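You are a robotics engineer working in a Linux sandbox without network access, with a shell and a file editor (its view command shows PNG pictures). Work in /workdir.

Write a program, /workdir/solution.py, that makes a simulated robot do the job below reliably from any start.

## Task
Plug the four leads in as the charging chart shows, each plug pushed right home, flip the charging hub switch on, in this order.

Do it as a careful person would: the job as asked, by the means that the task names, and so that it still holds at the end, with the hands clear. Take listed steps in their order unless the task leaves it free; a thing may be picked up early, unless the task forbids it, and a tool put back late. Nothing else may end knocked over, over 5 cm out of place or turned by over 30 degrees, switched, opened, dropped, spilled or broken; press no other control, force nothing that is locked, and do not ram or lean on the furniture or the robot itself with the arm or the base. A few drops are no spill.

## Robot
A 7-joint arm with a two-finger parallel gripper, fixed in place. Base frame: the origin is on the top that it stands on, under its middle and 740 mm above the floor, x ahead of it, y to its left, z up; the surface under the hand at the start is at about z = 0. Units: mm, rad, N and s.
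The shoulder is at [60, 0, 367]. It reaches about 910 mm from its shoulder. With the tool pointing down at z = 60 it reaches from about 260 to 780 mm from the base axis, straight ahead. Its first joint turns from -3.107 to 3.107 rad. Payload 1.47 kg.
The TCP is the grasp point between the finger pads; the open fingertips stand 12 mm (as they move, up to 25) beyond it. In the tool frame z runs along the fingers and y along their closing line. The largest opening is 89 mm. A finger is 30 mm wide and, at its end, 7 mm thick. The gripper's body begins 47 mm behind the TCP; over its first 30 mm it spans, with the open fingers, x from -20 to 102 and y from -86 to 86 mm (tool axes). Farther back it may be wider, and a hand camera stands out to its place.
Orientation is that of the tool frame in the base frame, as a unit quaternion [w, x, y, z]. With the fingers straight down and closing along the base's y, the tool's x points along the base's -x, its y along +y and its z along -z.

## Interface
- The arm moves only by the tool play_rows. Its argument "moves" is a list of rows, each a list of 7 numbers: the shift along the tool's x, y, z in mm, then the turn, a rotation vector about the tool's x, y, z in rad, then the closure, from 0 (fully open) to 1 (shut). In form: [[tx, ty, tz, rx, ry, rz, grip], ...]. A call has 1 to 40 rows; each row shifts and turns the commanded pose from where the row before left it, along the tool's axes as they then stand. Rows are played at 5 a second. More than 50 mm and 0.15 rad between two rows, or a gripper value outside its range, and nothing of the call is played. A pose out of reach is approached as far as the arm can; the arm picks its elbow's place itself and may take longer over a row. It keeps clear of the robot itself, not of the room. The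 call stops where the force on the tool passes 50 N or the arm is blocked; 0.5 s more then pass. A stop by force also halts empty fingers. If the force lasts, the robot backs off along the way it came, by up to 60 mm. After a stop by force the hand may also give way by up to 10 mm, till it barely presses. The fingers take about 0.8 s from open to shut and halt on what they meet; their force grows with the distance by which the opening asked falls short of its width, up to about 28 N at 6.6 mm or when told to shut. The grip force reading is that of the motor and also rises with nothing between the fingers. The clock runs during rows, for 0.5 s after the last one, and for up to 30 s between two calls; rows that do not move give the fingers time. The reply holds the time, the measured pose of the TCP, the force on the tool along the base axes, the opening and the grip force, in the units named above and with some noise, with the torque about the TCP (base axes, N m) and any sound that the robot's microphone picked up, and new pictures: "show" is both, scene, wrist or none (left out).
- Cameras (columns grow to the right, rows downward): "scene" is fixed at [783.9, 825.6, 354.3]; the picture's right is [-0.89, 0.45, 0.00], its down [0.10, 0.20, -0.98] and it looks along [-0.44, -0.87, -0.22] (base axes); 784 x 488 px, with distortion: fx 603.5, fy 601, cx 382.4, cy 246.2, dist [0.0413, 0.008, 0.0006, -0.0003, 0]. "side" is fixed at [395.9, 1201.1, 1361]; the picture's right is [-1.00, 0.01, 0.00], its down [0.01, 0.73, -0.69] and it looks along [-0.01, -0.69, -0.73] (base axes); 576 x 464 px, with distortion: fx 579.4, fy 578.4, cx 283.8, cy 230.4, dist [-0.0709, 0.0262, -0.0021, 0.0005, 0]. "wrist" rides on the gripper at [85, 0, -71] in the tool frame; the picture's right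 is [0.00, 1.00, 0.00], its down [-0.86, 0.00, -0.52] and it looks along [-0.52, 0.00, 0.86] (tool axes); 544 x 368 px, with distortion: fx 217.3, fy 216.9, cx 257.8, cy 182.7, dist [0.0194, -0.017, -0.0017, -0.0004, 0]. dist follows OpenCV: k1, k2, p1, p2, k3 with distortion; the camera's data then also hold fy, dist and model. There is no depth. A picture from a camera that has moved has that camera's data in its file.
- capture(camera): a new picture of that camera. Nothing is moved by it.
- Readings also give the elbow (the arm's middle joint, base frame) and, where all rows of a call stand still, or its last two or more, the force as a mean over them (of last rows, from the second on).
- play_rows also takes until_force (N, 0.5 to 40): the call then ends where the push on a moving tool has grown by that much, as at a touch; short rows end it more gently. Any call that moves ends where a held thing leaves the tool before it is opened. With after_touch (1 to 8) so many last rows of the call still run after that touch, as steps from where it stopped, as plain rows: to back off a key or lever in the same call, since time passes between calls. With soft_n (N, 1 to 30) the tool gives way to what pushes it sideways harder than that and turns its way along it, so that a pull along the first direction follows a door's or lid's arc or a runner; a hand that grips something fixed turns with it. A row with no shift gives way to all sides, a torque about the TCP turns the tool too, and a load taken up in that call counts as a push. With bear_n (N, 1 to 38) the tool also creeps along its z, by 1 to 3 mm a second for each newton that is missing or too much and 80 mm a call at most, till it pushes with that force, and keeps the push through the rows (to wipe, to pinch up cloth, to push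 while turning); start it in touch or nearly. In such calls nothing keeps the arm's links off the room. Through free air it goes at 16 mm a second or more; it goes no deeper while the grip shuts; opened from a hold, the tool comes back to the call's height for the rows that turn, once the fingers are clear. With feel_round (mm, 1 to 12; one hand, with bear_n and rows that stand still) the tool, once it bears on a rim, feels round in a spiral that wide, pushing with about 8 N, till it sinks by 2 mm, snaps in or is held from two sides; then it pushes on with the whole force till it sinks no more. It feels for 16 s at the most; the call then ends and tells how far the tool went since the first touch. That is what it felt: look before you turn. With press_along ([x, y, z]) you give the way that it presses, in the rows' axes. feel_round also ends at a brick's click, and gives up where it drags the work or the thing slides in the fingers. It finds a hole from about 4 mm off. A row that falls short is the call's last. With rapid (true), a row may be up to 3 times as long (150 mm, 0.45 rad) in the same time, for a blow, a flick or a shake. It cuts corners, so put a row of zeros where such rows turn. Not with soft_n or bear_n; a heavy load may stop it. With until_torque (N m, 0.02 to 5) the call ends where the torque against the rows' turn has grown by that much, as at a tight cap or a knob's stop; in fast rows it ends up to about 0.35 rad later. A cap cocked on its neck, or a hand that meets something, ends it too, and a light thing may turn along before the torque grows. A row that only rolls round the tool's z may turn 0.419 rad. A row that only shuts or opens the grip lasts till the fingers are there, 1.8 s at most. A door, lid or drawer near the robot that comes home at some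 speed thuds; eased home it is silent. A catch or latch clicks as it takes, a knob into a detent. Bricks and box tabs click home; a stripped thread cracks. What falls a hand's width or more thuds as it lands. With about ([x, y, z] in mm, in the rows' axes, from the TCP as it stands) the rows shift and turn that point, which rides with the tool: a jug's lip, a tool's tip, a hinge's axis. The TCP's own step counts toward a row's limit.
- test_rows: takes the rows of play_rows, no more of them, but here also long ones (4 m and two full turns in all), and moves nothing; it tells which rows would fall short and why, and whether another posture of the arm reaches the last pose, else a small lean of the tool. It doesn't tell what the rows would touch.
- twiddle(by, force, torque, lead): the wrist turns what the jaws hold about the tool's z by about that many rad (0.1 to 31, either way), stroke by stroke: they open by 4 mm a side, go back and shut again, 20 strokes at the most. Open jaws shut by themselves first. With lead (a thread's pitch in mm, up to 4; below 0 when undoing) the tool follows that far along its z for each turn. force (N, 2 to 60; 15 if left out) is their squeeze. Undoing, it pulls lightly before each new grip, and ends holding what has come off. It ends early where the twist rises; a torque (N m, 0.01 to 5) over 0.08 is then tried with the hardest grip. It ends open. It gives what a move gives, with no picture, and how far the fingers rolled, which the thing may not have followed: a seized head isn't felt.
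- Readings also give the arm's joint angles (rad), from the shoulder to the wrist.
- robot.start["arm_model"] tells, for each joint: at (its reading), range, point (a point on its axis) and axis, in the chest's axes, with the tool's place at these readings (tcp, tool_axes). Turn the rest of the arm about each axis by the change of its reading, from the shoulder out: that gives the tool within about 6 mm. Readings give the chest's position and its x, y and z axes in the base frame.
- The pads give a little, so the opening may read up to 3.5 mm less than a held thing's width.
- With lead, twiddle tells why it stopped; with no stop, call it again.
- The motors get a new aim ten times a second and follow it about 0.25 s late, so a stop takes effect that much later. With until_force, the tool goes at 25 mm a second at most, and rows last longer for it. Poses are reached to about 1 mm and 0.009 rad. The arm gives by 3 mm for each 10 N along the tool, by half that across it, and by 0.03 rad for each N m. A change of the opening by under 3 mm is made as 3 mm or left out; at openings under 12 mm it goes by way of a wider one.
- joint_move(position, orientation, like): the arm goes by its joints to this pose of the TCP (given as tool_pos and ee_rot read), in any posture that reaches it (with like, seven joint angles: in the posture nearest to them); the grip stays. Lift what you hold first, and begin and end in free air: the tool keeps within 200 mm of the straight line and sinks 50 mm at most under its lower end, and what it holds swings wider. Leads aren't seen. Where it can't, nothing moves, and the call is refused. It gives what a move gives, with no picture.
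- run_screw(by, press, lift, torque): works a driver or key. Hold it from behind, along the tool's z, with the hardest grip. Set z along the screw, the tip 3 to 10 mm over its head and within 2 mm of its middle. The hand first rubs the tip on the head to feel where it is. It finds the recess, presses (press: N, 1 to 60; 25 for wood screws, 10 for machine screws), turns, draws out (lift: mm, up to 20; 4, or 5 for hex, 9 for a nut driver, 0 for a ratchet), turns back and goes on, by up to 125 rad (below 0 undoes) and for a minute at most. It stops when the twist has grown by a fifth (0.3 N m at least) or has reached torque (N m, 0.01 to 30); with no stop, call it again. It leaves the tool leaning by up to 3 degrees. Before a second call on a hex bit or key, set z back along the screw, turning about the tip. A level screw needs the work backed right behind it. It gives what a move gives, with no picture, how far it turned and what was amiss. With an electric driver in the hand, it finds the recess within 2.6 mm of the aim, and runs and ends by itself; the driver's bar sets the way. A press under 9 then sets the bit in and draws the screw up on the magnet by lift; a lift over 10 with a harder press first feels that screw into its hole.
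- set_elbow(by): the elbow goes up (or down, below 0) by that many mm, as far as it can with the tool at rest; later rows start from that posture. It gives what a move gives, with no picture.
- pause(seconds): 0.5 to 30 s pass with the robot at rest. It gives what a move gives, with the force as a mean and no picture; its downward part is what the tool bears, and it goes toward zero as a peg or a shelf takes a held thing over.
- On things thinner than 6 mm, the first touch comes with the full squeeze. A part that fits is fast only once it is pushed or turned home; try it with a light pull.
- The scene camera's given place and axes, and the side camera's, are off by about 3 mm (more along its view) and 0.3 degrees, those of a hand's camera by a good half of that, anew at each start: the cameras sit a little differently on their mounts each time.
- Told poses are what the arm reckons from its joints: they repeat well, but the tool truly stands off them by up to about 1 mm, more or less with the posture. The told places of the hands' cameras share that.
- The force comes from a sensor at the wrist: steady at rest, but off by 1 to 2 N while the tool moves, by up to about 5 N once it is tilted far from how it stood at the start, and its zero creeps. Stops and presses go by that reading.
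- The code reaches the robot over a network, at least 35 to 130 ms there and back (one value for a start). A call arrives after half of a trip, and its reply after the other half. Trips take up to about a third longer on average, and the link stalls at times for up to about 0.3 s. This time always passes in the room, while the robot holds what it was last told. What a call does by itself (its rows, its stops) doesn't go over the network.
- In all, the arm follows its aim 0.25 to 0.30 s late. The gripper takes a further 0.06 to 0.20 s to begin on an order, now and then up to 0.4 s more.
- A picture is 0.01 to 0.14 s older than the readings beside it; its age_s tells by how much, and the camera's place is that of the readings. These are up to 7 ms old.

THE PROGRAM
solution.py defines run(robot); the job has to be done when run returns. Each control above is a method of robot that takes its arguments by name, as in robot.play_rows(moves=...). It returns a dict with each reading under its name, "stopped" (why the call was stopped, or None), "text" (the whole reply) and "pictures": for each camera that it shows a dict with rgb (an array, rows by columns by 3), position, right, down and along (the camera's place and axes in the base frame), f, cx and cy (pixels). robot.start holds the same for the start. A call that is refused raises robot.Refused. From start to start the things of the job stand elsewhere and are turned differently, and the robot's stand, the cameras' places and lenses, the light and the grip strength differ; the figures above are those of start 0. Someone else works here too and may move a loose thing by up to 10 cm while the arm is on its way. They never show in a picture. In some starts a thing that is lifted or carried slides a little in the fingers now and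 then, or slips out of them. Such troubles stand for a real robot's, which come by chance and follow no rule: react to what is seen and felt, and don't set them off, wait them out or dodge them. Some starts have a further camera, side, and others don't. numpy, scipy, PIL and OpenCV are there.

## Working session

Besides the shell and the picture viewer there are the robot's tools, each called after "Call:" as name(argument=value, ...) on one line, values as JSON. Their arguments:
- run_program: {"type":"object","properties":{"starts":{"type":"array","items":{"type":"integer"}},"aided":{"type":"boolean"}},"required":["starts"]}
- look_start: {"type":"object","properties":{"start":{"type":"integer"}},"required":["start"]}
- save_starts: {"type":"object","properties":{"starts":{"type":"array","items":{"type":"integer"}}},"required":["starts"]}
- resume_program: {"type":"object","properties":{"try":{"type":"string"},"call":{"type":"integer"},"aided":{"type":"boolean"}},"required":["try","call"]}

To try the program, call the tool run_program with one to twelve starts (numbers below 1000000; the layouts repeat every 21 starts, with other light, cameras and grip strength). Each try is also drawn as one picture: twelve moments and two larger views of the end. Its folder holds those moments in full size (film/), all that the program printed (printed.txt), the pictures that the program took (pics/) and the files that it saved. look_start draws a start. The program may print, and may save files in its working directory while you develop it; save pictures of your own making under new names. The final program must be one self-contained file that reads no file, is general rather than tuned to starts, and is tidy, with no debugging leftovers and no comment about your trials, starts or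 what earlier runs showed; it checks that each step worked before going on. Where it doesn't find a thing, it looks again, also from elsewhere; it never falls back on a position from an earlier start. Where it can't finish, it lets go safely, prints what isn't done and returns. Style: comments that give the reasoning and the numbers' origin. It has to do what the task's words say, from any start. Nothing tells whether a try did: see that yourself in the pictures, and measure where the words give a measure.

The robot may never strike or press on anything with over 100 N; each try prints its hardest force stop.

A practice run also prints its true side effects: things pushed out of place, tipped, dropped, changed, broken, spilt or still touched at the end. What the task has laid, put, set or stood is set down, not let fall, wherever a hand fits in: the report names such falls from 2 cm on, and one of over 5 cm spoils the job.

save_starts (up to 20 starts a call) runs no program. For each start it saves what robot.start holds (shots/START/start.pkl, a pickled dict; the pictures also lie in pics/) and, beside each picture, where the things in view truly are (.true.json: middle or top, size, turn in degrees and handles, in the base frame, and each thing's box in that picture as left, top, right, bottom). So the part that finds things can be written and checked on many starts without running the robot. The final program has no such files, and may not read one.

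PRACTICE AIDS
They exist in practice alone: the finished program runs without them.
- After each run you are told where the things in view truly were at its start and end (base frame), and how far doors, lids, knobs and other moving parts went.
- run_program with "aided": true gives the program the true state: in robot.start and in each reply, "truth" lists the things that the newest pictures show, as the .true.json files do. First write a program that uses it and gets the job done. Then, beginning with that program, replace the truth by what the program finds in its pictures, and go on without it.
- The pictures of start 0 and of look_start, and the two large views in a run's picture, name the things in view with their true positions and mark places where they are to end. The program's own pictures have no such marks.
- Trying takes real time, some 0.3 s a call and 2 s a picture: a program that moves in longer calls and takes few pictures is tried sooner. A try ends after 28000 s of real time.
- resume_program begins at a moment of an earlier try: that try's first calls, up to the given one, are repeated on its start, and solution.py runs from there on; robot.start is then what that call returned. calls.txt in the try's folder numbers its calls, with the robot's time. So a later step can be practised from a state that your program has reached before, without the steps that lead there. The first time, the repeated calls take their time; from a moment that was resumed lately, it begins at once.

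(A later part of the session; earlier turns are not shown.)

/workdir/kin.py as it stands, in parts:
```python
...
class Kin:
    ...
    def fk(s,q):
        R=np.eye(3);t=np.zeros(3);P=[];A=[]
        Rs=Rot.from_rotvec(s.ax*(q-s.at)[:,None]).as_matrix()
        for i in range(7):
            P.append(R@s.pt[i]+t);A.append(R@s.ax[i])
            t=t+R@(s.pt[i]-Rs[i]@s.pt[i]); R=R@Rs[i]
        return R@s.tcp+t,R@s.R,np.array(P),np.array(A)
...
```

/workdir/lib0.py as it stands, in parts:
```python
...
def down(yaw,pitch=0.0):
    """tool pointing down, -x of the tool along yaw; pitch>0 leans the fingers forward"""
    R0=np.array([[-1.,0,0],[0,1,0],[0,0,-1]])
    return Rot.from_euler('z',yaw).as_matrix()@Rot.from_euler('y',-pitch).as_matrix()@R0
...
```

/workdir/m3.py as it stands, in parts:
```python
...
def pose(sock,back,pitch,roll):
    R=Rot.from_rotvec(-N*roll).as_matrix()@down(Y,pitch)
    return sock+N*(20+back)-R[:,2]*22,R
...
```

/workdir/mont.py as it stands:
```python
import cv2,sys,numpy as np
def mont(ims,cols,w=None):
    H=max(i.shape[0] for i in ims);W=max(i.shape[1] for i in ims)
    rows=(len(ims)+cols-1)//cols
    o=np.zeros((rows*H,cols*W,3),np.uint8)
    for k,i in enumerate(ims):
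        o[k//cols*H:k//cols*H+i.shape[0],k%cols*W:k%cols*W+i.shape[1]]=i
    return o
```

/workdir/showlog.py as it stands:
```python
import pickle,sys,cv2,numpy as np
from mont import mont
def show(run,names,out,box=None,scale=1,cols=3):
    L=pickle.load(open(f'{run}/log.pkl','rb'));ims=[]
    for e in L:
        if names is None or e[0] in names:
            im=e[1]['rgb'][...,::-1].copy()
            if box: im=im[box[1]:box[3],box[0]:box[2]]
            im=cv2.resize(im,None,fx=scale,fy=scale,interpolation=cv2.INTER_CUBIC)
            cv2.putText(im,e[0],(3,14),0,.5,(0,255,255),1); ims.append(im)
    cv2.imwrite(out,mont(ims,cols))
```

```bash
cd /workdir; R=$(ls -d runs/* | tail -1); cut -c1-170 $R/printed.txt; python3 -c "
from showlog import *
show('$R',['down0','grip','lift','front','in30','in00','rel','end'],'v/a.png',(170,150,350,330),2.2,4)"
```

```text
go [451.3 100.4 200. ] err [ 0.21 -0.42 -0.8 ] [ 0.0003 -0.0045  0.0068] [0.803, -0.012, -0.552, 2.461, -0.014, 0.689, -2.087] t 2.0 F [0.0, 0.0, -0.1]
{'name': 'teal wide plug', 'centre': [497.0, 111.0, 5.0], 'size': [17.0, 10.0, 49.0], 'yaw': 157.0, 'tilt': 90, 'foot_top_z': [0.0, 10.0]}
go [501.1 120.7  88.8] err [-0.03  0.17 -0.67] [0.0018 0.0015 0.0021] [0.892, 0.562, -0.567, 2.155, 0.248, 0.658, -0.998] t 5.0 F [0.1, 0.2, -0.1]
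go [501.1 120.7  34.8] err [ 0.37 -0.23 -0.17] [0.0018 0.0015 0.0021] [0.838, 0.705, -0.492, 2.122, 0.344, 0.557, -1.051] t 6.0 F [0.2, 0.2, -0.2]
STOP stopped in row 9: the force on the tool changed by as much as was asked; the commanded pose now lies on the row's line, as far along as the tool got
go [501.1 120.7  25.8] err [-0.23  0.17  2.63] [0.0016 0.0017 0.0004] [0.829, 0.719, -0.48, 2.119, 0.349, 0.543, -1.052] t 8.3 F [-0.1, 0.2, 0.7]
touch [-0.22849165  0.17388318 -0.3717377 ]
go [500.9 120.9  29.2] err [ 0.  -0.3  0.2] [0.0018 0.0015 0.0021] [0.831, 0.717, -0.482, 2.119, 0.347, 0.545, -1.051] t 9.2 F [0.2, 0.3, 0.0]
time_s: 10.8
tool_pos: [500.8, 120.7, 29.3]
ee_rot: [0.054, 0.83, 0.548, -0.083]
force: [0.1, 0.4, 0.0]
mean force: [0.09, 0.32, 0.16]
wrist_torque: [-0.06, 0.03, 0.0]
finger_gap: 17.0
grip_force: 28.1
joint angles: [0.831, 0.717, -0.482, 2.119, 0.34
{'name': 'teal wide plug', 'centre': [497.0, 111.0, 5.0], 'size': [17.0, 10.0, 49.0], 'yaw': 156.0, 'tilt': 90, 'foot_top_z': [0.0, 10.0]}
go [500.9 120.9  79.2] err [-0.1 -0.6 -0.7] [-0.001  -0.0051  0.0024] [0.892, 0.588, -0.56, 2.154, 0.264, 0.639, -1.004] t 11.8 F [0.2, 0.3, -0.3]
{'name': 'teal wide plug', 'centre': [497.0, 111.0, 55.0], 'size': [17.0, 10.0, 49.0], 'yaw': 156.0, 'tilt': 90, 'foot_top_z': [49.0, 60.0]}
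go [498.2  95.6  82.8] err [-0.27  0.04 -0.2 ] [-0.0022 -0.0009 -0.0041] [0.661, 0.428, -0.382, 2.407, -0.091, 0.244, -1.953] t 14.5 F [0.1, 0.1, -0.2]
go [512.3  81.4  52.8] err [-0.01 -0.42 -0.1 ] [-0.0038 -0.0002 -0.0013] [0.565, 0.539, -0.323, 2.351, -0.065, 0.18, -1.998] t 15.3 F [0.5, -0.3, 0.2]
{'name': 'teal wide plug', 'centre': [519.0, 73.0, 28.0], 'size': [17.0, 10.0, 49.0], 'yaw': -136.0, 'tilt': 90, 'foot_top_z': [23.0, 33.0]}
OFFSET 3 0
go [519.4  78.6  52.8] err [ 0.12 -0.29 -0.1 ] [-0.0019 -0.001  -0.0015] [0.545, 0.55, -0.314, 2.327, -0.065, 0.19, -2.011] t 16.2 F [0.2, 0.2, -0.3]
0 front [ 3.07 10.99  0.22] cmd [ 3. 12. -0.] F [ 0.   0.1 -0.1] T [-0.04 -0.   -0.01] 17.0 
1 front [ 2.43 10.07 -0.28] cmd [ 3. 11. -0.] F [ 0.4  0.1 -0.1] T [-0.04  0.05 -0.01] 17.0 
2 front [ 2.5  10.14 -0.28] cmd [ 3. 10. -0.] F [ 0.2  0.1 -0.2] T [-0.02  0.04 -0.01] 17.0 
3 front [ 2.78  9.01 -0.28] cmd [ 3.  9. -0.] F [0.5 0.1 0.1] T [-0.02  0.08 -0.02] 17.0 
4 front [1.44 7.67 0.22] cmd [ 3.  8. -0.] F [ 0.1  0.1 -0.1] T [-0.04  0.03 -0.01] 17.0 
5 front [2.29 6.96 0.52] cmd [ 3.  7. -0.] F [-0.4  0.6  0.5] T [-0.09  0.01 -0.02] 17.0 
6 front [2.38 6.93 0.58] cmd [ 3.  6. -0.] F [-0.6  2.8  1.2] T [-0.01  0.03 -0.03] 17.0 
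7 front [2.31 6.86 0.58] cmd [ 3.  5. -0.] F [-1.6  4.4  2. ] T [-0.    0.03 -0.04] 17.0 
8 front [1.79 6.49 0.53] cmd [ 3.  4. -0.] F [-1.4  5.5  2.2] T [ 0.04  0.04 -0.04] 17.0 
9 front [1.53 4.63 0.45] cmd [ 3.  3. -0.] F [-2.1  5.3  2.5] T [ 0.05  0.06 -0.06] 17.0 
10 front [1.51 4.66 0.39] cmd [ 3.  2. -0.] F [-3.   6.8  3.5] T [ 0.02  0.11 -0.12] 17.0 
11 front [1.51 4.62 0.36] cmd [ 3.  1. -0.] F [-4.   9.2  4.8] T [ 0.06  0.11 -0.13] 17.0 
12 front [1.22 3.2  0.46] cmd [ 3.  0. -0.] F [-3.3  8.7  4.4] T [ 0.04  0.13 -0.11] 17.0 
13 front [1.22 3.2  0.46] cmd [ 3. -1. -0.] F [-3.8  9.5  4.8] T [ 0.02  0.12 -0.14] 17.0 
14 front [1.29 2.94 0.44] cmd [ 3. -2. -0.] F [-3.4 10.6  4.9] T [ 0.06  0.13 -0.13] 17.0 
15 front [1.22 2.59 0.54] cmd [ 3. -3. -0.] F [-4.3 12.2  5.7] T [ 0.08  0.13 -0.15] 17.0 
16 front [1.22 2.54 0.51] cmd [ 3. -4. -0.] F [-4.3 12.7  5.8] T [ 0.08  0.14 -0.16] 17.0 
17 front [1.15 2.19 0.31] cmd [ 3. -5. -0.] F [-5.1 14.3  7. ] T [ 0.1   0.2  -0.18] 17.0 
{'name': 'teal wide plug', 'centre': [532.0, 62.0, 29.0], 'size': [17.0, 10.0, 49.0], 'yaw': -135.0, 'tilt': 92, 'foot_top_z': [23.0, 35.0]}
go [519.4  78.6  52.8] err [-0.18 -0.39 -0.1 ] [-0.0008 -0.0036 -0.0016] [0.576, 0.553, -0.337, 2.33, -0.028, 0.19, -2.035] t 33.4 F [0.1, 0.0, -0.2]
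back front [ 2.660e+00  1.277e+01 -1.000e-02] cmd [ 3. 13. -0.] F [ 0.1 -0.1 -0.2] T [-0.01  0.01 -0.01] 17.0 
OFFSET 0 3
go [517.3  76.5  55.8] err [-0.56  0.03  0.2 ] [ 0.001  -0.0044 -0.0018] [0.578, 0.539, -0.342, 2.34, -0.031, 0.192, -2.035] t 34.2 F [0.3, 0.2, -0.1]
0 front [-0.74 11.92  3.29] cmd [ 0. 12.  3.] F [ 0.2  0.1 -0.1] T [-0.03  0.03 -0.02] 17.0 
1 front [-0.31 10.79  3.29] cmd [-0. 11.  3.] F [ 0.3  0.3 -0.1] T [-0.05  0.05 -0.02] 17.0 
2 front [ 0.11 10.08  3.19] cmd [-0. 10.  3.] F [0.2 0.1 0. ] T [-0.03  0.03 -0.01] 17.0 
3 front [-0.62  8.58  4.11] cmd [-0.  9.  3.] F [ 0.3  0.3 -0.1] T [-0.06  0.04 -0.02] 17.0 
4 front [-0.27  7.66  4.01] cmd [-0.  8.  3.] F [ 0.2  0.2 -0.2] T [-0.04  0.03 -0.02] 17.0 
5 front [0.04 7.18 3.79] cmd [-0.  7.  3.] F [-0.   0.8  0.1] T [ 0.01  0.01 -0.01] 16.6 
6 front [-0.08  7.08  3.85] cmd [-0.  6.  3.] F [0.8 2.6 0.3] T [0.04 0.04 0.01] 16.6 
7 front [-0.13  7.11  3.81] cmd [-0.  5.  3.] F [0.1 4.2 1.3] T [0.05 0.04 0.  ] 16.6 
8 front [0.1  7.13 3.8 ] cmd [-0.  4.  3.] F [-0.6  5.4  1.7] T [ 0.07  0.03 -0.01] 16.6 
9 front [0.08 7.03 3.65] cmd [-0.  3.  3.] F [-0.2  7.   2.2] T [ 0.11  0.04 -0.04] 16.6 
10 front [0.2  7.08 3.4 ] cmd [-0.  2.  3.] F [-0.6  8.6  2.5] T [ 0.1   0.06 -0.05] 16.6 
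11 front [0.18 7.12 3.25] cmd [-0.  1.  3.] F [-0.2 10.4  3.1] T [ 0.13  0.1  -0.1 ] 16.6 
12 front [0.27 6.96 2.87] cmd [-0.  0.  3.] F [-0.6 11.7  3.3] T [ 0.13  0.1  -0.12] 16.6 
13 front [0.39 6.96 2.9 ] cmd [-0. -1.  3.] F [-1.  13.2  2.8] T [ 0.16  0.11 -0.14] 16.6 
14 front [0.58 6.96 2.6 ] cmd [-0. -2.  3.] F [-0.9 15.3  4.8] T [ 0.18  0.12 -0.15] 17.0 
{'name': 'teal wide plug', 'centre': [528.0, 65.0, 32.0], 'size': [17.0, 10.0, 49.0], 'yaw': -135.0, 'tilt': 92, 'foot_top_z': [26.0, 37.0]}
go [517.3  76.5  55.8] err [ 0.74 -0.87  0.4 ] [-0.0008 -0.0036 -0.0016] [0.571, 0.539, -0.339, 2.339, -0.04, 0.194, -2.03] t 48.6 F [0.1, 0.1, -0.1]
back front [-0.03 11.78  3.49] cmd [ 0. 13.  3.] F [ 0.1  0.  -0.1] T [-0.03  0.01 -0.01] 16.6 
OFFSET 2 0
go [518.7  77.9  52.8] err [ 0.03 -1.28  1.4 ] [-0.0008 -0.0036 -0.0016] [0.569, 0.548, -0.335, 2.334, -0.04, 0.19, -2.028] t 49.4 F [0.2, 0.3, -0.2]
0 front [ 1.88 11.14  1.29] cmd [ 2. 12. -0.] F [0.3 0.1 0.1] T [-0.04  0.04 -0.02] 16.6 
1 front [ 1.93 10.27  1.11] cmd [ 2. 11. -0.] F [ 0.5  0.1 -0.1] T [-0.02  0.08 -0.02] 16.6 
2 front [1.22 8.86 1.11] cmd [ 2. 10. -0.] F [ 0.4 -0.1 -0.3] T [-0.01  0.04 -0.02] 16.6 
3 front [1.81 7.96 0.89] cmd [ 2.  9. -0.] F [ 0.4  0.1 -0.2] T [-0.04  0.06 -0.02] 16.6 
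4 front [1.81 7.35 0.36] cmd [ 2.  8. -0.] F [ 0.3  0.4 -0.8] T [-0.    0.06 -0.02] 16.6 
5 front [1.2  6.77 0.4 ] cmd [ 2.  7. -0.] F [ 0.5  1.3 -2.2] T [ 0.06 -0.01  0.01] 16.6 
6 front [1.43 5.91 0.42] cmd [ 2.  6. -0.] F [-0.6  3.  -1.7] T [ 0.06 -0.   -0.02] 16.6 
7 front [1.48 5.6  0.37] cmd [ 2.  5. -0.] F [-0.6  3.9 -1.3] T [ 0.06  0.04 -0.04] 16.6 
8 front [1.45 5.34 0.35] cmd [ 2.  4. -0.] F [ 0.4  4.2 -1.6] T [ 0.11  0.02 -0.01] 16.6 
9 front [1.17 5.01 0.32] cmd [ 2.  3. -0.] F [-0.1  5.6 -1.1] T [ 0.11  0.05 -0.02] 16.6 
10 front [1.21 4.73 0.42] cmd [ 2.  2. -0.] F [-1.   7.6 -0.1] T [ 0.13  0.05 -0.04] 16.6 
11 front [1.22 3.43 0.37] cmd [ 2.  1. -0.] F [-1.5  8.3  0.1] T [ 0.13  0.09 -0.08] 16.6 
12 front [1.15 3.22 0.37] cmd [ 2.  0. -0.] F [-1.6  9.5  0.8] T [ 0.15  0.09 -0.07] 16.6 
13 front [1.22 3.15 0.37] cmd [ 2. -1. -0.] F [-1.6  9.8  0.8] T [ 0.16  0.08 -0.08] 16.6 
14 front [1.27 2.84 0.32] cmd [ 2. -2. -0.] F [-2.3 11.1  1.3] T [ 0.15  0.11 -0.1 ] 16.6 
15 front [1.17 2.55 0.42] cmd [ 2. -3. -0.] F [-2.  12.6  1.7] T [ 0.22  0.09 -0.08] 16.6 
16 front [1.2  2.34 0.32] cmd [ 2. -4. -0.] F [-2.8 13.9  4. ] T [ 0.14  0.11 -0.11] 16.6 
17 front [ 1.15 -1.31  0.47] cmd [ 2. -5. -0.] F [-1.6  8.9  0.6] T [ 0.18  0.12 -0.08] 16.6 heard: snap
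18 front [ 1.19 -1.58  0.54] cmd [ 2. -6. -0.] F [-2.5 10.3  3.2] T [ 0.13  0.16 -0.1 ] 16.6 
19 front [ 1.22 -1.8   0.47] cmd [ 2. -7. -0.] F [-2.3 12.3  3.9] T [ 0.18  0.17 -0.08] 16.6 
20 front [ 1.17 -1.83  0.52] cmd [ 2. -8. -0.] F [-3.  13.7  4.6] T [ 0.22  0.16 -0.07] 16.6 
21 front [ 1.24 -1.85  0.47] cmd [ 2. -9. -0.] F [-3.6 15.5  5.5] T [ 0.23  0.18 -0.09] 16.6 
{'name': 'teal wide plug', 'centre': [535.0, 59.0, 29.0], 'size': [17.0, 10.0, 49.0], 'yaw': -135.0, 'tilt': 92, 'foot_top_z': [24.0, 35.0]}
go [518.7  77.9  52.8] err [ 0.83 -0.58  1.6 ] [ 0.0004 -0.0061  0.0002] [0.562, 0.546, -0.33, 2.33, -0.052, 0.192, -2.018] t 70.3 F [0.6, 0.2, -0.5]
back front [ 2.16 11.86  1.76] cmd [ 2. 13. -0.] F [ 0.6 -0.3 -0.5] T [ 0.02  0.06 -0.02] 16.6 heard: pop
OFFSET 0 2
go [517.3  76.5  54.8] err [-0.06 -1.07  1.2 ] [-0.0008 -0.0036 -0.0016] [0.564, 0.538, -0.333, 2.34, -0.056, 0.192, -2.019] t 71.1 F [0.2, 0.3, -0.3]
0 front [ 0.11 11.49  3.29] cmd [ 0. 12.  2.] F [ 0.1  0.  -0.3] T [-0.02  0.01 -0.01] 16.6 
1 front [-0.74 10.22  3.19] cmd [-0. 11.  2.] F [ 0.5  0.1 -0.1] T [-0.02  0.06 -0.02] 16.6 
2 front [-0.17  8.95  3.09] cmd [-0. 10.  2.] F [ 0.4 -0.1 -0.2] T [ 0.01  0.05 -0.02] 16.6 
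3 front [0.18 7.89 2.99] cmd [-0.  9.  2.] F [0.3 0.1 0. ] T [-0.04  0.04 -0.01] 16.6 
4 front [-0.53  7.04  3.89] cmd [-0.  8.  2.] F [ 0.3  1.  -0.3] T [-0.06  0.02 -0.01] 16.6 
5 front [-0.45  7.07  3.76] cmd [-0.  7.  2.] F [-0.4  2.8  0.5] T [-0.02  0.01 -0.01] 16.6 
6 front [-0.34  7.04  3.71] cmd [-0.  6.  2.] F [-0.4  4.7  0.9] T [-0.01  0.    0.  ] 16.6 
7 front [-0.27  6.97  3.61] cmd [-0.  5.  2.] F [-0.8  6.2  1.7] T [-0.    0.03 -0.01] 16.6 
8 front [0.08 7.03 3.25] cmd [-0.  4.  2.] F [-0.5  8.1  2.1] T [ 0.05  0.05 -0.08] 16.6 
9 front [0.15 7.06 3.12] cmd [-0.  3.  2.] F [-1.   9.9  2.8] T [ 0.04  0.04 -0.05] 16.6 
10 front [0.37 7.01 2.8 ] cmd [-0.  2.  2.] F [-1.  11.   2.9] T [ 0.11  0.08 -0.06] 16.6 
11 front [0.3  7.04 2.77] cmd [-0.  1.  2.] F [-0.8 13.3  3.7] T [ 0.13  0.1  -0.11] 16.6 
12 front [0.3  7.12 2.78] cmd [-0.  0.  2.] F [-0.7 14.4  2.4] T [ 0.19  0.08 -0.13] 16.6 
{'name': 'teal wide plug', 'centre': [528.0, 65.0, 32.0], 'size': [17.0, 10.0, 49.0], 'yaw': -135.0, 'tilt': 92, 'foot_top_z': [26.0, 38.0]}
go [517.3  76.5  54.8] err [ 0.44 -1.97  1.6 ] [ 0.0012 -0.0043  0.0001] [0.557, 0.536, -0.33, 2.34, -0.065, 0.192, -2.014] t 83.7 F [0.5, 0.0, -0.3]
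back front [-1.11 11.19  3.71] cmd [ 0. 13.  2.] F [ 0.4 -0.4 -0.3] T [ 0.03  0.04 -0.02] 16.6 
OFFSET 0 -2
go [517.3  76.5  50.8] err [ 1.04 -1.17  1.5 ] [ 0.001  -0.0044 -0.0018] [0.552, 0.55, -0.323, 2.334, -0.063, 0.183, -2.014] t 84.5 F [0.2, 0.2, -0.2]
0 front [ 0.27 10.41 -0.59] cmd [ 0. 12. -2.] F [ 0.6 -0.1  0.1] T [ 0.01  0.08 -0.02] 16.6 
1 front [-0.72  8.86  0.21] cmd [-0. 11. -2.] F [ 0.3 -0.1 -0.1] T [ 0.01  0.04 -0.01] 16.6 
2 front [-0.29  8.15  0.21] cmd [-0. 10. -2.] F [ 0.4  0.1 -0.5] T [-0.04  0.04 -0.01] 16.6 
3 front [-0.    7.04  0.19] cmd [-0.  9. -2.] F [0.1 0.  0. ] T [-0.04  0.04 -0.01] 16.6 
4 front [-0.24  6.47  0.39] cmd [-0.  8. -2.] F [0.7 1.6 0. ] T [-0.01  0.03  0.  ] 16.6 
5 front [-0.26  6.52  0.35] cmd [-0.  7. -2.] F [ 1.1  2.5 -0.1] T [-0.01  0.02  0.  ] 16.6 
6 front [-0.01  6.35  0.39] cmd [-0.  6. -2.] F [1.3 4.9 0.6] T [0.01 0.03 0.  ] 16.6 
7 front [0.34 5.29 0.29] cmd [-0.  5. -2.] F [1.4 4.7 0.5] T [0.06 0.01 0.02] 16.6 
8 front [0.44 4.89 0.28] cmd [-0.  4. -2.] F [2.1 6.2 0.8] T [0.08 0.   0.03] 16.6 
9 front [0.55 4.66 0.39] cmd [-0.  3. -2.] F [1.1 7.2 2.7] T [0.02 0.01 0.  ] 16.6 
10 front [0.65 4.49 0.45] cmd [-0.  2. -2.] F [1.1 8.2 1.7] T [0.07 0.   0.01] 16.6 
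11 front [0.55 2.99 0.24] cmd [-0.  1. -2.] F [1.1 8.7 3.6] T [ 0.04 -0.01  0.02] 16.6 
12 front [0.55 2.99 0.24] cmd [-0.  0. -2.] F [1.2 8.7 3.7] T [0.04 0.01 0.02] 16.6 
13 front [0.5  3.01 0.25] cmd [-0. -1. -2.] F [1.3 9.7 2.5] T [ 0.13 -0.01  0.03] 16.6 
14 front [0.58 2.44 0.25] cmd [-0. -2. -2.] F [ 0.1 11.2  5.1] T [ 0.07  0.01 -0.01] 16.6 
15 front [0.6  0.25 0.35] cmd [-0. -3. -2.] F [0.7 9.2 4.3] T [ 0.1   0.04 -0.01] 16.6 
16 front [ 0.6  -1.28  0.4 ] cmd [-0. -4. -2.] F [1.3 8.8 4.1] T [0.05 0.02 0.02] 16.6 heard: snap
17 front [ 0.58 -1.8   0.45] cmd [-0. -5. -2.] F [ 0.6 10.3  4.9] T [ 0.06  0.01 -0.02] 16.6 
18 front [ 0.65 -1.88  0.45] cmd [-0. -6. -2.] F [ 0.5 11.   5.1] T [ 0.1   0.01 -0.04] 16.6 
19 front [ 0.69 -1.81  0.38] cmd [-0. -7. -2.] F [-0.4 12.8  6.1] T [ 0.1   0.03 -0.08] 16.6 
20 front [ 0.68 -1.86  0.45] cmd [-0. -8. -2.] F [-1.1 14.3  7. ] T [ 0.13  0.06 -0.11] 16.6 
{'name': 'teal wide plug', 'centre': [535.0, 59.0, 29.0], 'size': [17.0, 10.0, 49.0], 'yaw': -135.0, 'tilt': 92, 'foot_top_z': [24.0, 35.0]}
go [517.3  76.5  50.8] err [ 0.64 -1.97  1.8 ] [ 0.0012 -0.0043  0.0001] [0.545, 0.546, -0.321, 2.335, -0.075, 0.185, -2.005] t 104.4 F [0.2, 0.0, -0.4]
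back front [-0.97 11.05 -0.09] cmd [-0. 13. -2.] F [ 0.1 -0.1 -0.4] T [ 0.01  0.02 -0.01] 16.6 heard: pop
OFFSET 1 0
go [518.   77.2  52.8] err [ 0.43 -1.67  2.  ] [ 0.0012 -0.0043  0.0001] [0.548, 0.541, -0.321, 2.335, -0.077, 0.192, -2.004] t 105.2 F [0.1, 0.3, -0.4]
0 front [ 0.68 10.22  2.19] cmd [ 1. 12. -0.] F [ 0.3  0.1 -0.2] T [-0.04  0.04 -0.02] 16.6 
1 front [0.96 9.23 1.89] cmd [ 1. 11. -0.] F [ 0.4  0.2 -0.3] T [-0.05  0.05 -0.01] 16.6 
2 front [0.46 8.03 1.79] cmd [ 1. 10. -0.] F [ 0.3  0.1 -0.2] T [-0.03  0.03 -0.02] 16.6 
3 front [0.49 7.23 1.21] cmd [ 1.  9. -0.] F [ 0.3  0.4 -1.1] T [0.04 0.02 0.  ] 16.6 
4 front [0.51 6.97 1.22] cmd [ 1.  8. -0.] F [ 0.2  1.3 -2. ] T [ 0.06  0.06 -0.03] 16.6 
5 front [0.59 6.47 1.42] cmd [ 1.  7. -0.] F [-0.   1.7 -3. ] T [ 0.09  0.05 -0.03] 16.6 
6 front [0.47 5.41 1.45] cmd [ 1.  6. -0.] F [ 0.1  3.3 -2.5] T [ 0.09  0.05 -0.02] 16.6 
7 front [0.53 5.13 1.45] cmd [ 1.  5. -0.] F [ 0.1  3.7 -2.4] T [ 0.11  0.04 -0.01] 16.6 
8 front [0.73 4.68 1.3 ] cmd [ 1.  4. -0.] F [-0.1  4.7 -1.9] T [ 0.13  0.06 -0.03] 16.6 
9 front [0.73 4.53 1.3 ] cmd [ 1.  3. -0.] F [-0.6  5.5 -1.3] T [ 0.16  0.04 -0.03] 16.6 
10 front [0.82 4.23 1.42] cmd [ 1.  2. -0.] F [-1.1  7.1 -0.7] T [ 0.13  0.06 -0.06] 16.6 
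11 front [0.68 3.28 1.38] cmd [ 1.  1. -0.] F [-0.6  8.1 -0.5] T [ 0.19  0.04 -0.03] 16.6 
12 front [0.56 3.02 1.35] cmd [ 1.  0. -0.] F [-0.6  9.1 -0.3] T [ 0.2   0.04 -0.03] 16.6 
13 front [0.78 2.67 1.55] cmd [ 1. -1. -0.] F [-1.3 10.8  0.3] T [ 0.16  0.06 -0.06] 16.6 
14 front [0.78 2.53 1.55] cmd [ 1. -2. -0.] F [-1.6 11.3  0.7] T [ 0.2   0.07 -0.06] 16.6 
15 front [0.87 2.17 1.48] cmd [ 1. -3. -0.] F [-1.  12.7  0.9] T [ 0.21  0.06 -0.05] 16.6 
16 front [0.98 1.83 1.65] cmd [ 1. -4. -0.] F [-1.6 13.8  2.9] T [ 0.16  0.1  -0.08] 16.6 
17 front [ 0.89 -1.79  1.35] cmd [ 1. -5. -0.] F [-0.7  9.5 -0.1] T [ 0.15  0.09 -0.06] 16.6 heard: snap
18 front [ 0.92 -2.04  1.32] cmd [ 1. -6. -0.] F [-1.7 11.3  1.2] T [ 0.16  0.12 -0.1 ] 16.6 
19 front [ 0.92 -2.14  1.35] cmd [ 1. -7. -0.] F [-0.4 11.8  0.8] T [ 0.18  0.11 -0.12] 16.6 
20 front [ 0.92 -2.14  1.35] cmd [ 1. -8. -0.] F [-1.1 13.7  1.7] T [ 0.15  0.11 -0.14] 16.6 
21 front [ 0.94 -2.04  1.35] cmd [ 1. -9. -0.] F [-2.1 15.3  2.4] T [ 0.16  0.1  -0.16] 16.6 
{'name': 'teal wide plug', 'centre': [535.0, 59.0, 30.0], 'size': [17.0, 10.0, 49.0], 'yaw': -135.0, 'tilt': 90, 'foot_top_z': [25.0, 35.0]}
go [518.   77.2  52.8] err [ 1.73 -1.57  2.5 ] [ 0.0004 -0.0061  0.0002] [0.564, 0.545, -0.333, 2.332, -0.042, 0.192, -2.03] t 126.3 F [0.6, 0.1, 0.0]
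back front [ 1.1  10.51  2.66] cmd [ 1. 13. -0.] F [ 0.5 -0.4  0. ] T [ 0.04  0.06 -0.02] 16.6 heard: pop
OFFSET 0 0
go [517.3  76.5  52.8] err [ 1.04 -1.77  2.4 ] [-0.0007 -0.0035  0.0003] [0.564, 0.543, -0.335, 2.337, -0.044, 0.19, -2.03] t 127.1 F [0.2, 0.1, -0.1]
0 front [0.14 9.87 2.39] cmd [ 0. 12. -0.] F [ 0.2  0.2 -0.2] T [-0.04  0.03  0.  ] 16.6 
1 front [-0.71  8.74  2.29] cmd [-0. 11. -0.] F [ 0.4  0.4 -0.2] T [-0.06  0.05 -0.01] 16.6 
2 front [-0.36  7.54  2.19] cmd [-0. 10. -0.] F [0.4 0.3 0.1] T [-0.05  0.05 -0.02] 16.6 
3 front [-0.38  7.6   2.19] cmd [-0.  9. -0.] F [0.4 0.4 0. ] T [-0.07  0.06 -0.02] 16.6 
4 front [-0.79  6.85  1.39] cmd [-0.  8. -0.] F [ 1.   1.  -2.4] T [0.07 0.01 0.02] 16.6 
5 front [-0.16  6.18  1.45] cmd [-0.  7. -0.] F [ 0.4  2.8 -2.1] T [ 0.11  0.06 -0.02] 16.6 
6 front [-0.03  6.12  1.45] cmd [-0.  6. -0.] F [ 0.8  4.  -1.9] T [ 0.13  0.05 -0.01] 16.6 
7 front [0.29 5.12 1.45] cmd [-0.  5. -0.] F [ 1.   4.1 -1.8] T [0.14 0.03 0.  ] 16.6 
8 front [0.41 4.79 1.43] cmd [-0.  4. -0.] F [ 1.6  5.5 -1.9] T [ 0.18 -0.01  0.03] 16.6 
9 front [0.41 4.65 1.53] cmd [-0.  3. -0.] F [ 1.6  5.9 -1.7] T [ 0.18 -0.01  0.03] 16.6 
10 front [0.54 4.13 1.48] cmd [-0.  2. -0.] F [ 0.8  7.9 -0.5] T [ 0.18 -0.01  0.01] 16.6 
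11 front [0.75 3.21 1.38] cmd [-0.  1. -0.] F [ 0.4  8.1 -0.4] T [0.19 0.01 0.  ] 16.6 
12 front [0.65 2.97 1.33] cmd [-0.  0. -0.] F [ 1.3  9.3 -0.4] T [0.22 0.01 0.02] 16.6 
13 front [0.65 2.55 1.63] cmd [-0. -1. -0.] F [ 0.4 10.5  0.2] T [ 0.22 -0.01  0.01] 16.6 
14 front [0.63 2.59 1.68] cmd [-0. -2. -0.] F [ 0.4 11.   0.4] T [0.24 0.01 0.  ] 16.6 
15 front [0.7  2.1  1.68] cmd [-0. -3. -0.] F [-0.4 12.2  1. ] T [ 0.23  0.04 -0.02] 16.6 
16 front [0.63 2.03 1.68] cmd [-0. -4. -0.] F [-0.7 12.9  1.3] T [ 0.24  0.03 -0.03] 16.6 
17 front [ 0.67 -1.62  1.53] cmd [-0. -5. -0.] F [ 1.   9.2 -0.7] T [0.2  0.01 0.01] 16.6 heard: snap
18 front [ 0.74 -2.26  1.53] cmd [-0. -6. -0.] F [ 0.4 10.5  0.2] T [ 0.23  0.04 -0.05] 16.6 
19 front [ 0.7  -2.28  1.55] cmd [-0. -7. -0.] F [ 0.1 11.5  0.6] T [ 0.23  0.04 -0.08] 16.6 
20 front [ 0.72 -2.21  1.48] cmd [-0. -8. -0.] F [-0.6 13.2  1.5] T [ 0.22  0.06 -0.12] 16.6 
21 front [ 0.79 -2.14  1.48] cmd [-0. -9. -0.] F [ 0.  15.1  1.9] T [ 0.22  0.08 -0.18] 16.6 
22 front [ 0.72 -2.12  1.45] cmd [ -0. -10.  -0.] F [-0.9 17.   2.6] T [ 0.2   0.07 -0.19] 16.6 
23 front [ 0.65 -2.09  1.42] cmd [ -0. -11.  -0.] F [-1.6 18.5  3.7] T [ 0.23  0.08 -0.21] 16.6 
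{'name': 'teal wide plug', 'centre': [535.0, 59.0, 30.0], 'size': [17.0, 10.0, 49.0], 'yaw': -135.0, 'tilt': 89, 'foot_top_z': [25.0, 36.0]}
{'name': 'teal wide plug', 'centre': [535.0, 59.0, 30.0], 'size': [17.0, 10.0, 49.0], 'yaw': -135.0, 'tilt': 89, 'foot_top_z': [25.0, 36.0]}
go [534.2  59.5 112.8] err [ 1.37 -2.1   2.7 ] [ 0.0007 -0.0062  0.0028] [0.536, 0.387, -0.365, 2.318, -0.106, 0.353, -2.051] t 150.3 F [0.2, 0.1, 0.1]
```

View /workdir/v/a.png

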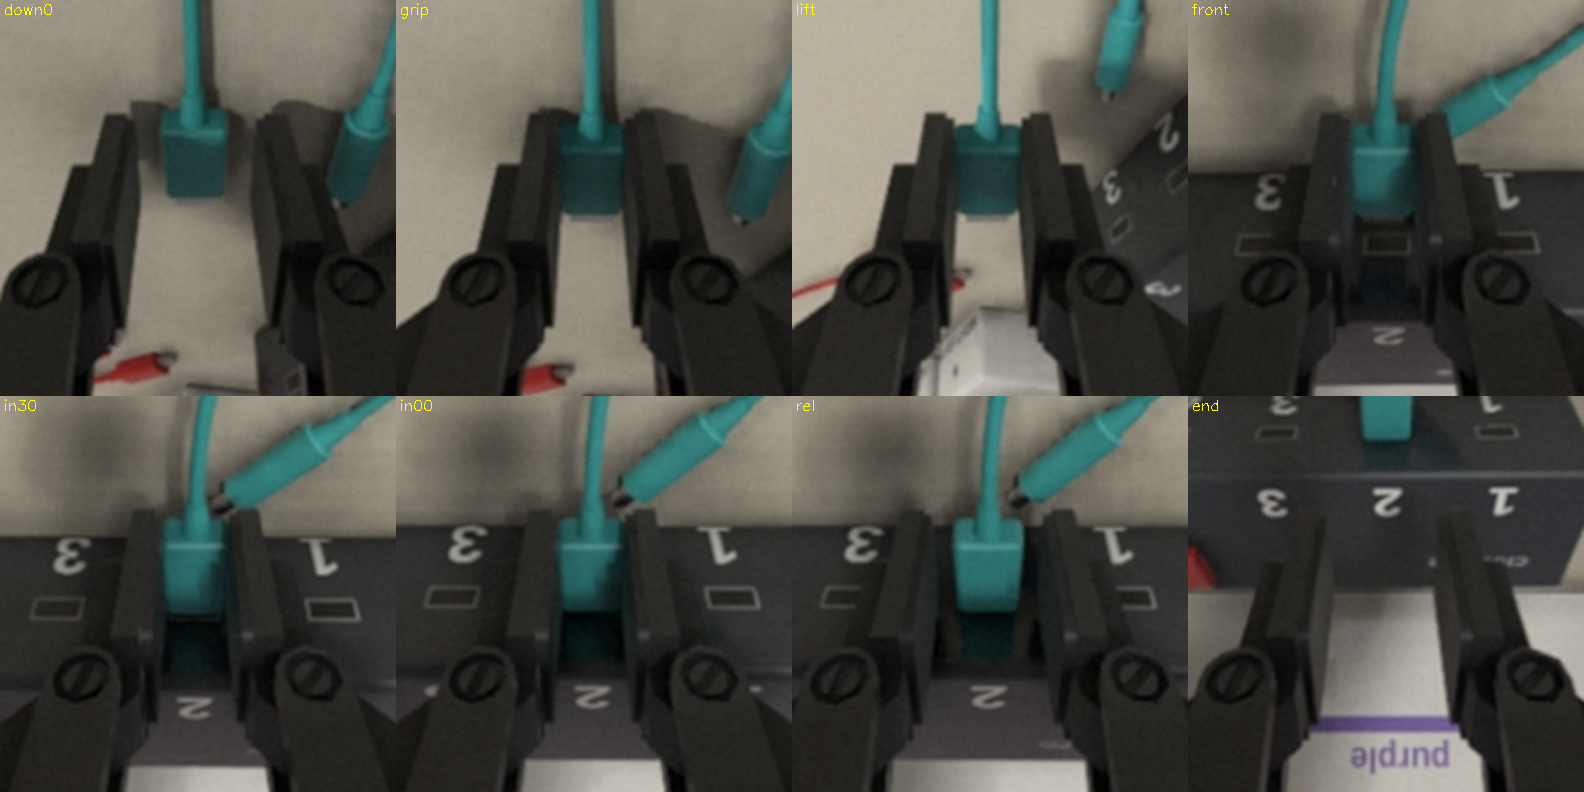

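```bash
cd /workdir
cat > m5.py <<'E'
from kin import *
import json,glob
S=lambda s:pickle.load(open(f'shots/{s}/start.pkl','rb'))
k=Kin(S(0))
def swivel(P):
    s,e,w=P[1],P[3],P[5]; d=(w-s)/np.linalg.norm(w-s); up=Z-d*d[2]; up/=np.linalg.norm(up); right=np.cross(d,up)
    return np.arctan2((e-s)@right,(e-s)@up)
def ik(p,R,psi,q):
    q=np.array(q,float)
    def res(q):
        pp,RR,P,A=k.fk(q); return np.r_[pp-p,200*Rot.from_matrix(RR@R.T).as_rotvec(),100*(swivel(P)-psi)]
    r=least_squares(res,q,max_nfev=40); return r.x,np.abs(r.fun).max()
def track(q,pose0,pose1,psi,n=6):
    (p0,y0,a0,r0),(p1,y1,a1,r1)=pose0,pose1
    for t in np.linspace(0,1,n+1)[1:]:
        y=y0+t*(y1-y0); D=np.array([np.cos(y),np.sin(y),0])
        R=Rot.from_rotvec(D*(r0+t*(r1-r0))).as_matrix()@down(y,a0+t*(a1-a0)); q,e=ik(p0+t*(p1-p0),R,psi,q)
    return q,e
Y=-np.pi/4; home=(np.array([450,80,200.]),Y,0,0)
for psi in np.radians([25,50,70]):
    qh,e=ik(home[0],down(Y),psi,[0.8,0,-.55,2.46,0,.7,-2.09]); print('psi',psi,qh.round(2),k.fk(qh)[2][3].round())
    for s in (0,5,6,14,19,20):
        T={}
        for f in glob.glob(f'shots/{s}/pics/*.true.json'):
            for t in json.load(open(f))['things']: T[t['name']]=t
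        sw=np.array(T['charging hub switch']['centre']); sw[2]=0; out=f'{s}'
        for nm,u in (('face',-275),('night',-165),('p4',0)):
            q,e=track(qh,home,(sw+u*U+80*N+52*Z,Y,.21,0),psi); out+=f' {nm} {q[[3,4,5,6]].round(1)}{"!" if e>.5 else ""}'
        for nm in ('red narrow plug','orange wide plug'):
            t=T[nm]; q,e=track(qh,home,(np.array(t['centre'])+24*Z,np.radians(t['yaw']+90),.21,0),psi); out+=f' {nm[0]}{t["yaw"]+90:.0f} {q[[3,4,5,6]].round(1)}{"!" if e>.5 else ""}'
        print(out)
E
python3 m5.py
```

```text
psi 0.4363323129985824 [ 1.72 -0.42 -1.52  2.45 -0.6   0.81 -1.71] [ 130. -109.  635.]
0 face [ 2.8 -2.   0.4 -1.5] night [ 2.7 -1.9  0.5 -1.2] p4 [ 2.4 -1.5  0.5 -1.1] r16 [ 2.5 -1.9  0.3 -2.2] o16 [ 2.6 -2.   0.4 -1.3]
5 face [ 3.1 -2.1  0.5 -0.7] night [ 2.8 -1.7  0.6 -0.6] p4 [ 2.3 -1.3  0.6 -0.8] r43 [ 2.4 -1.7  0.3 -2. ] o8 [ 2.1 -1.3  0.5 -1.6]
6 face [ 2.6 -1.8  0.4 -1.5] night [ 2.5 -1.6  0.5 -1.3] p4 [ 2.2 -1.3  0.6 -1.3] r13 [ 2.4 -1.7  0.3 -2.3] o28 [ 2.3 -1.5  0.4 -2. ]
14 face [ 2.6 -1.9  0.3 -1.8] night [ 2.6 -1.8  0.4 -1.5] p4 [ 2.4 -1.5  0.5 -1.3] r72 [ 2.4 -0.8  0.3 -4. ] o51 [ 2.8 -2.3  0.3 -2.2]
19 face [ 2.9 -2.2  0.4 -1.4] night [ 2.8 -2.   0.5 -1.1] p4 [ 2.5 -1.5  0.6 -1. ] r74 [ 2.7 -1.8  0.2 -3.1] o69 [ 2.4 -1.4  0.2 -2.9]
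20 face [ 3.  -2.2  0.5 -1.1] night [ 2.9 -1.9  0.5 -0.8] p4 [ 2.4 -1.4  0.6 -0.9] r8 [ 2.5 -1.9  0.4 -1.4] o48 [ 2.6 -1.9  0.4 -1.5]
psi 0.8726646259971648 [ 1.78 -0.85 -1.5   2.4  -0.99  1.1  -1.43] [ 157. -201.  564.]
0 face [ 2.8 -2.   0.8 -1.8] night [ 2.8 -1.9  0.8 -1.4] p4 [ 2.4 -1.7  0.9 -1.1] r16 [ 2.6 -1.9  0.6 -2.4] o16 [ 2.7 -2.   0.8 -1.5]
5 face [ 3.1 -2.1  0.9 -1. ] night [ 2.8 -1.8  1.  -0.7] p4 [ 2.3 -1.6  1.  -0.8] r43 [ 2.4 -1.8  0.7 -2.1] o8 [ 2.1 -1.6  0.9 -1.5]
6 face [ 2.7 -1.9  0.8 -1.7] night [ 2.5 -1.8  0.9 -1.4] p4 [ 2.2 -1.6  0.9 -1.3] r13 [ 2.5 -1.8  0.6 -2.5] o28 [ 2.3 -1.7  0.7 -2. ]
14 face [ 2.7 -1.9  0.7 -2. ] night [ 2.7 -1.9  0.8 -1.6] p4 [ 2.4 -1.7  0.9 -1.3] r72 [ 2.3 -1.3  0.6 -3.7] o51 [ 2.9 -2.1  0.6 -2.7]
19 face [ 3.  -2.1  0.8 -1.7] night [ 2.9 -2.   0.9 -1.3] p4 [ 2.5 -1.7  1.  -1. ] r74 [ 2.7 -1.8  0.6 -3.3] o69 [ 2.4 -1.6  0.6 -2.9]
20 face [ 3.1 -2.2  0.8 -1.4] night [ 2.9 -1.9  0.9 -1. ] p4 [ 2.4 -1.6  1.  -0.9] r8 [ 2.6 -1.9  0.8 -1.6] o48 [ 2.6 -2.   0.8 -1.7]
psi 1.2217304763960306 [ 1.83 -1.18 -1.44  2.37 -1.21  1.38 -1.31] [ 179. -246.  485.]
0 face [ 2.9 -2.   1.1 -1.9] night [ 2.8 -2.   1.2 -1.5] p4 [ 2.4 -1.8  1.2 -1.2] r16 [ 2.6 -2.   0.9 -2.5] o16 [ 2.7 -2.1  1.1 -1.6]
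5 face [ 3.2 -2.2  1.2 -1.2] night [ 2.8 -1.9  1.3 -0.8] p4 [ 2.3 -1.7  1.3 -0.8] r43 [ 2.4 -1.9  1.  -2.2] o8 [ 2.1 -1.8  1.1 -1.6]
6 face [ 2.7 -2.   1.1 -1.8] night [ 2.6 -1.9  1.2 -1.5] p4 [ 2.2 -1.8  1.2 -1.3] r13 [ 2.5 -1.9  0.9 -2.5] o28 [ 2.3 -1.9  1.  -2.1]
14 face [ 2.7 -2.   1.  -2.1] night [ 2.7 -1.9  1.1 -1.7] p4 [ 2.4 -1.8  1.2 -1.4] r72 [ 2.3 -1.5  0.9 -3.7] o51 [ 2.9 -2.1  0.9 -2.9]
19 face [ 3.  -2.2  1.  -1.9] night [ 2.9 -2.   1.2 -1.4] p4 [ 2.5 -1.8  1.3 -1.1] r74 [ 2.8 -1.9  0.9 -3.4] o69 [ 2.4 -1.8  0.9 -3. ]
20 face [ 3.1 -2.3  1.1 -1.6] night [ 2.9 -2.   1.2 -1.1] p4 [ 2.4 -1.8  1.3 -0.9] r8 [ 2.6 -2.   1.1 -1.7] o48 [ 2.6 -2.   1.  -1.9]
```

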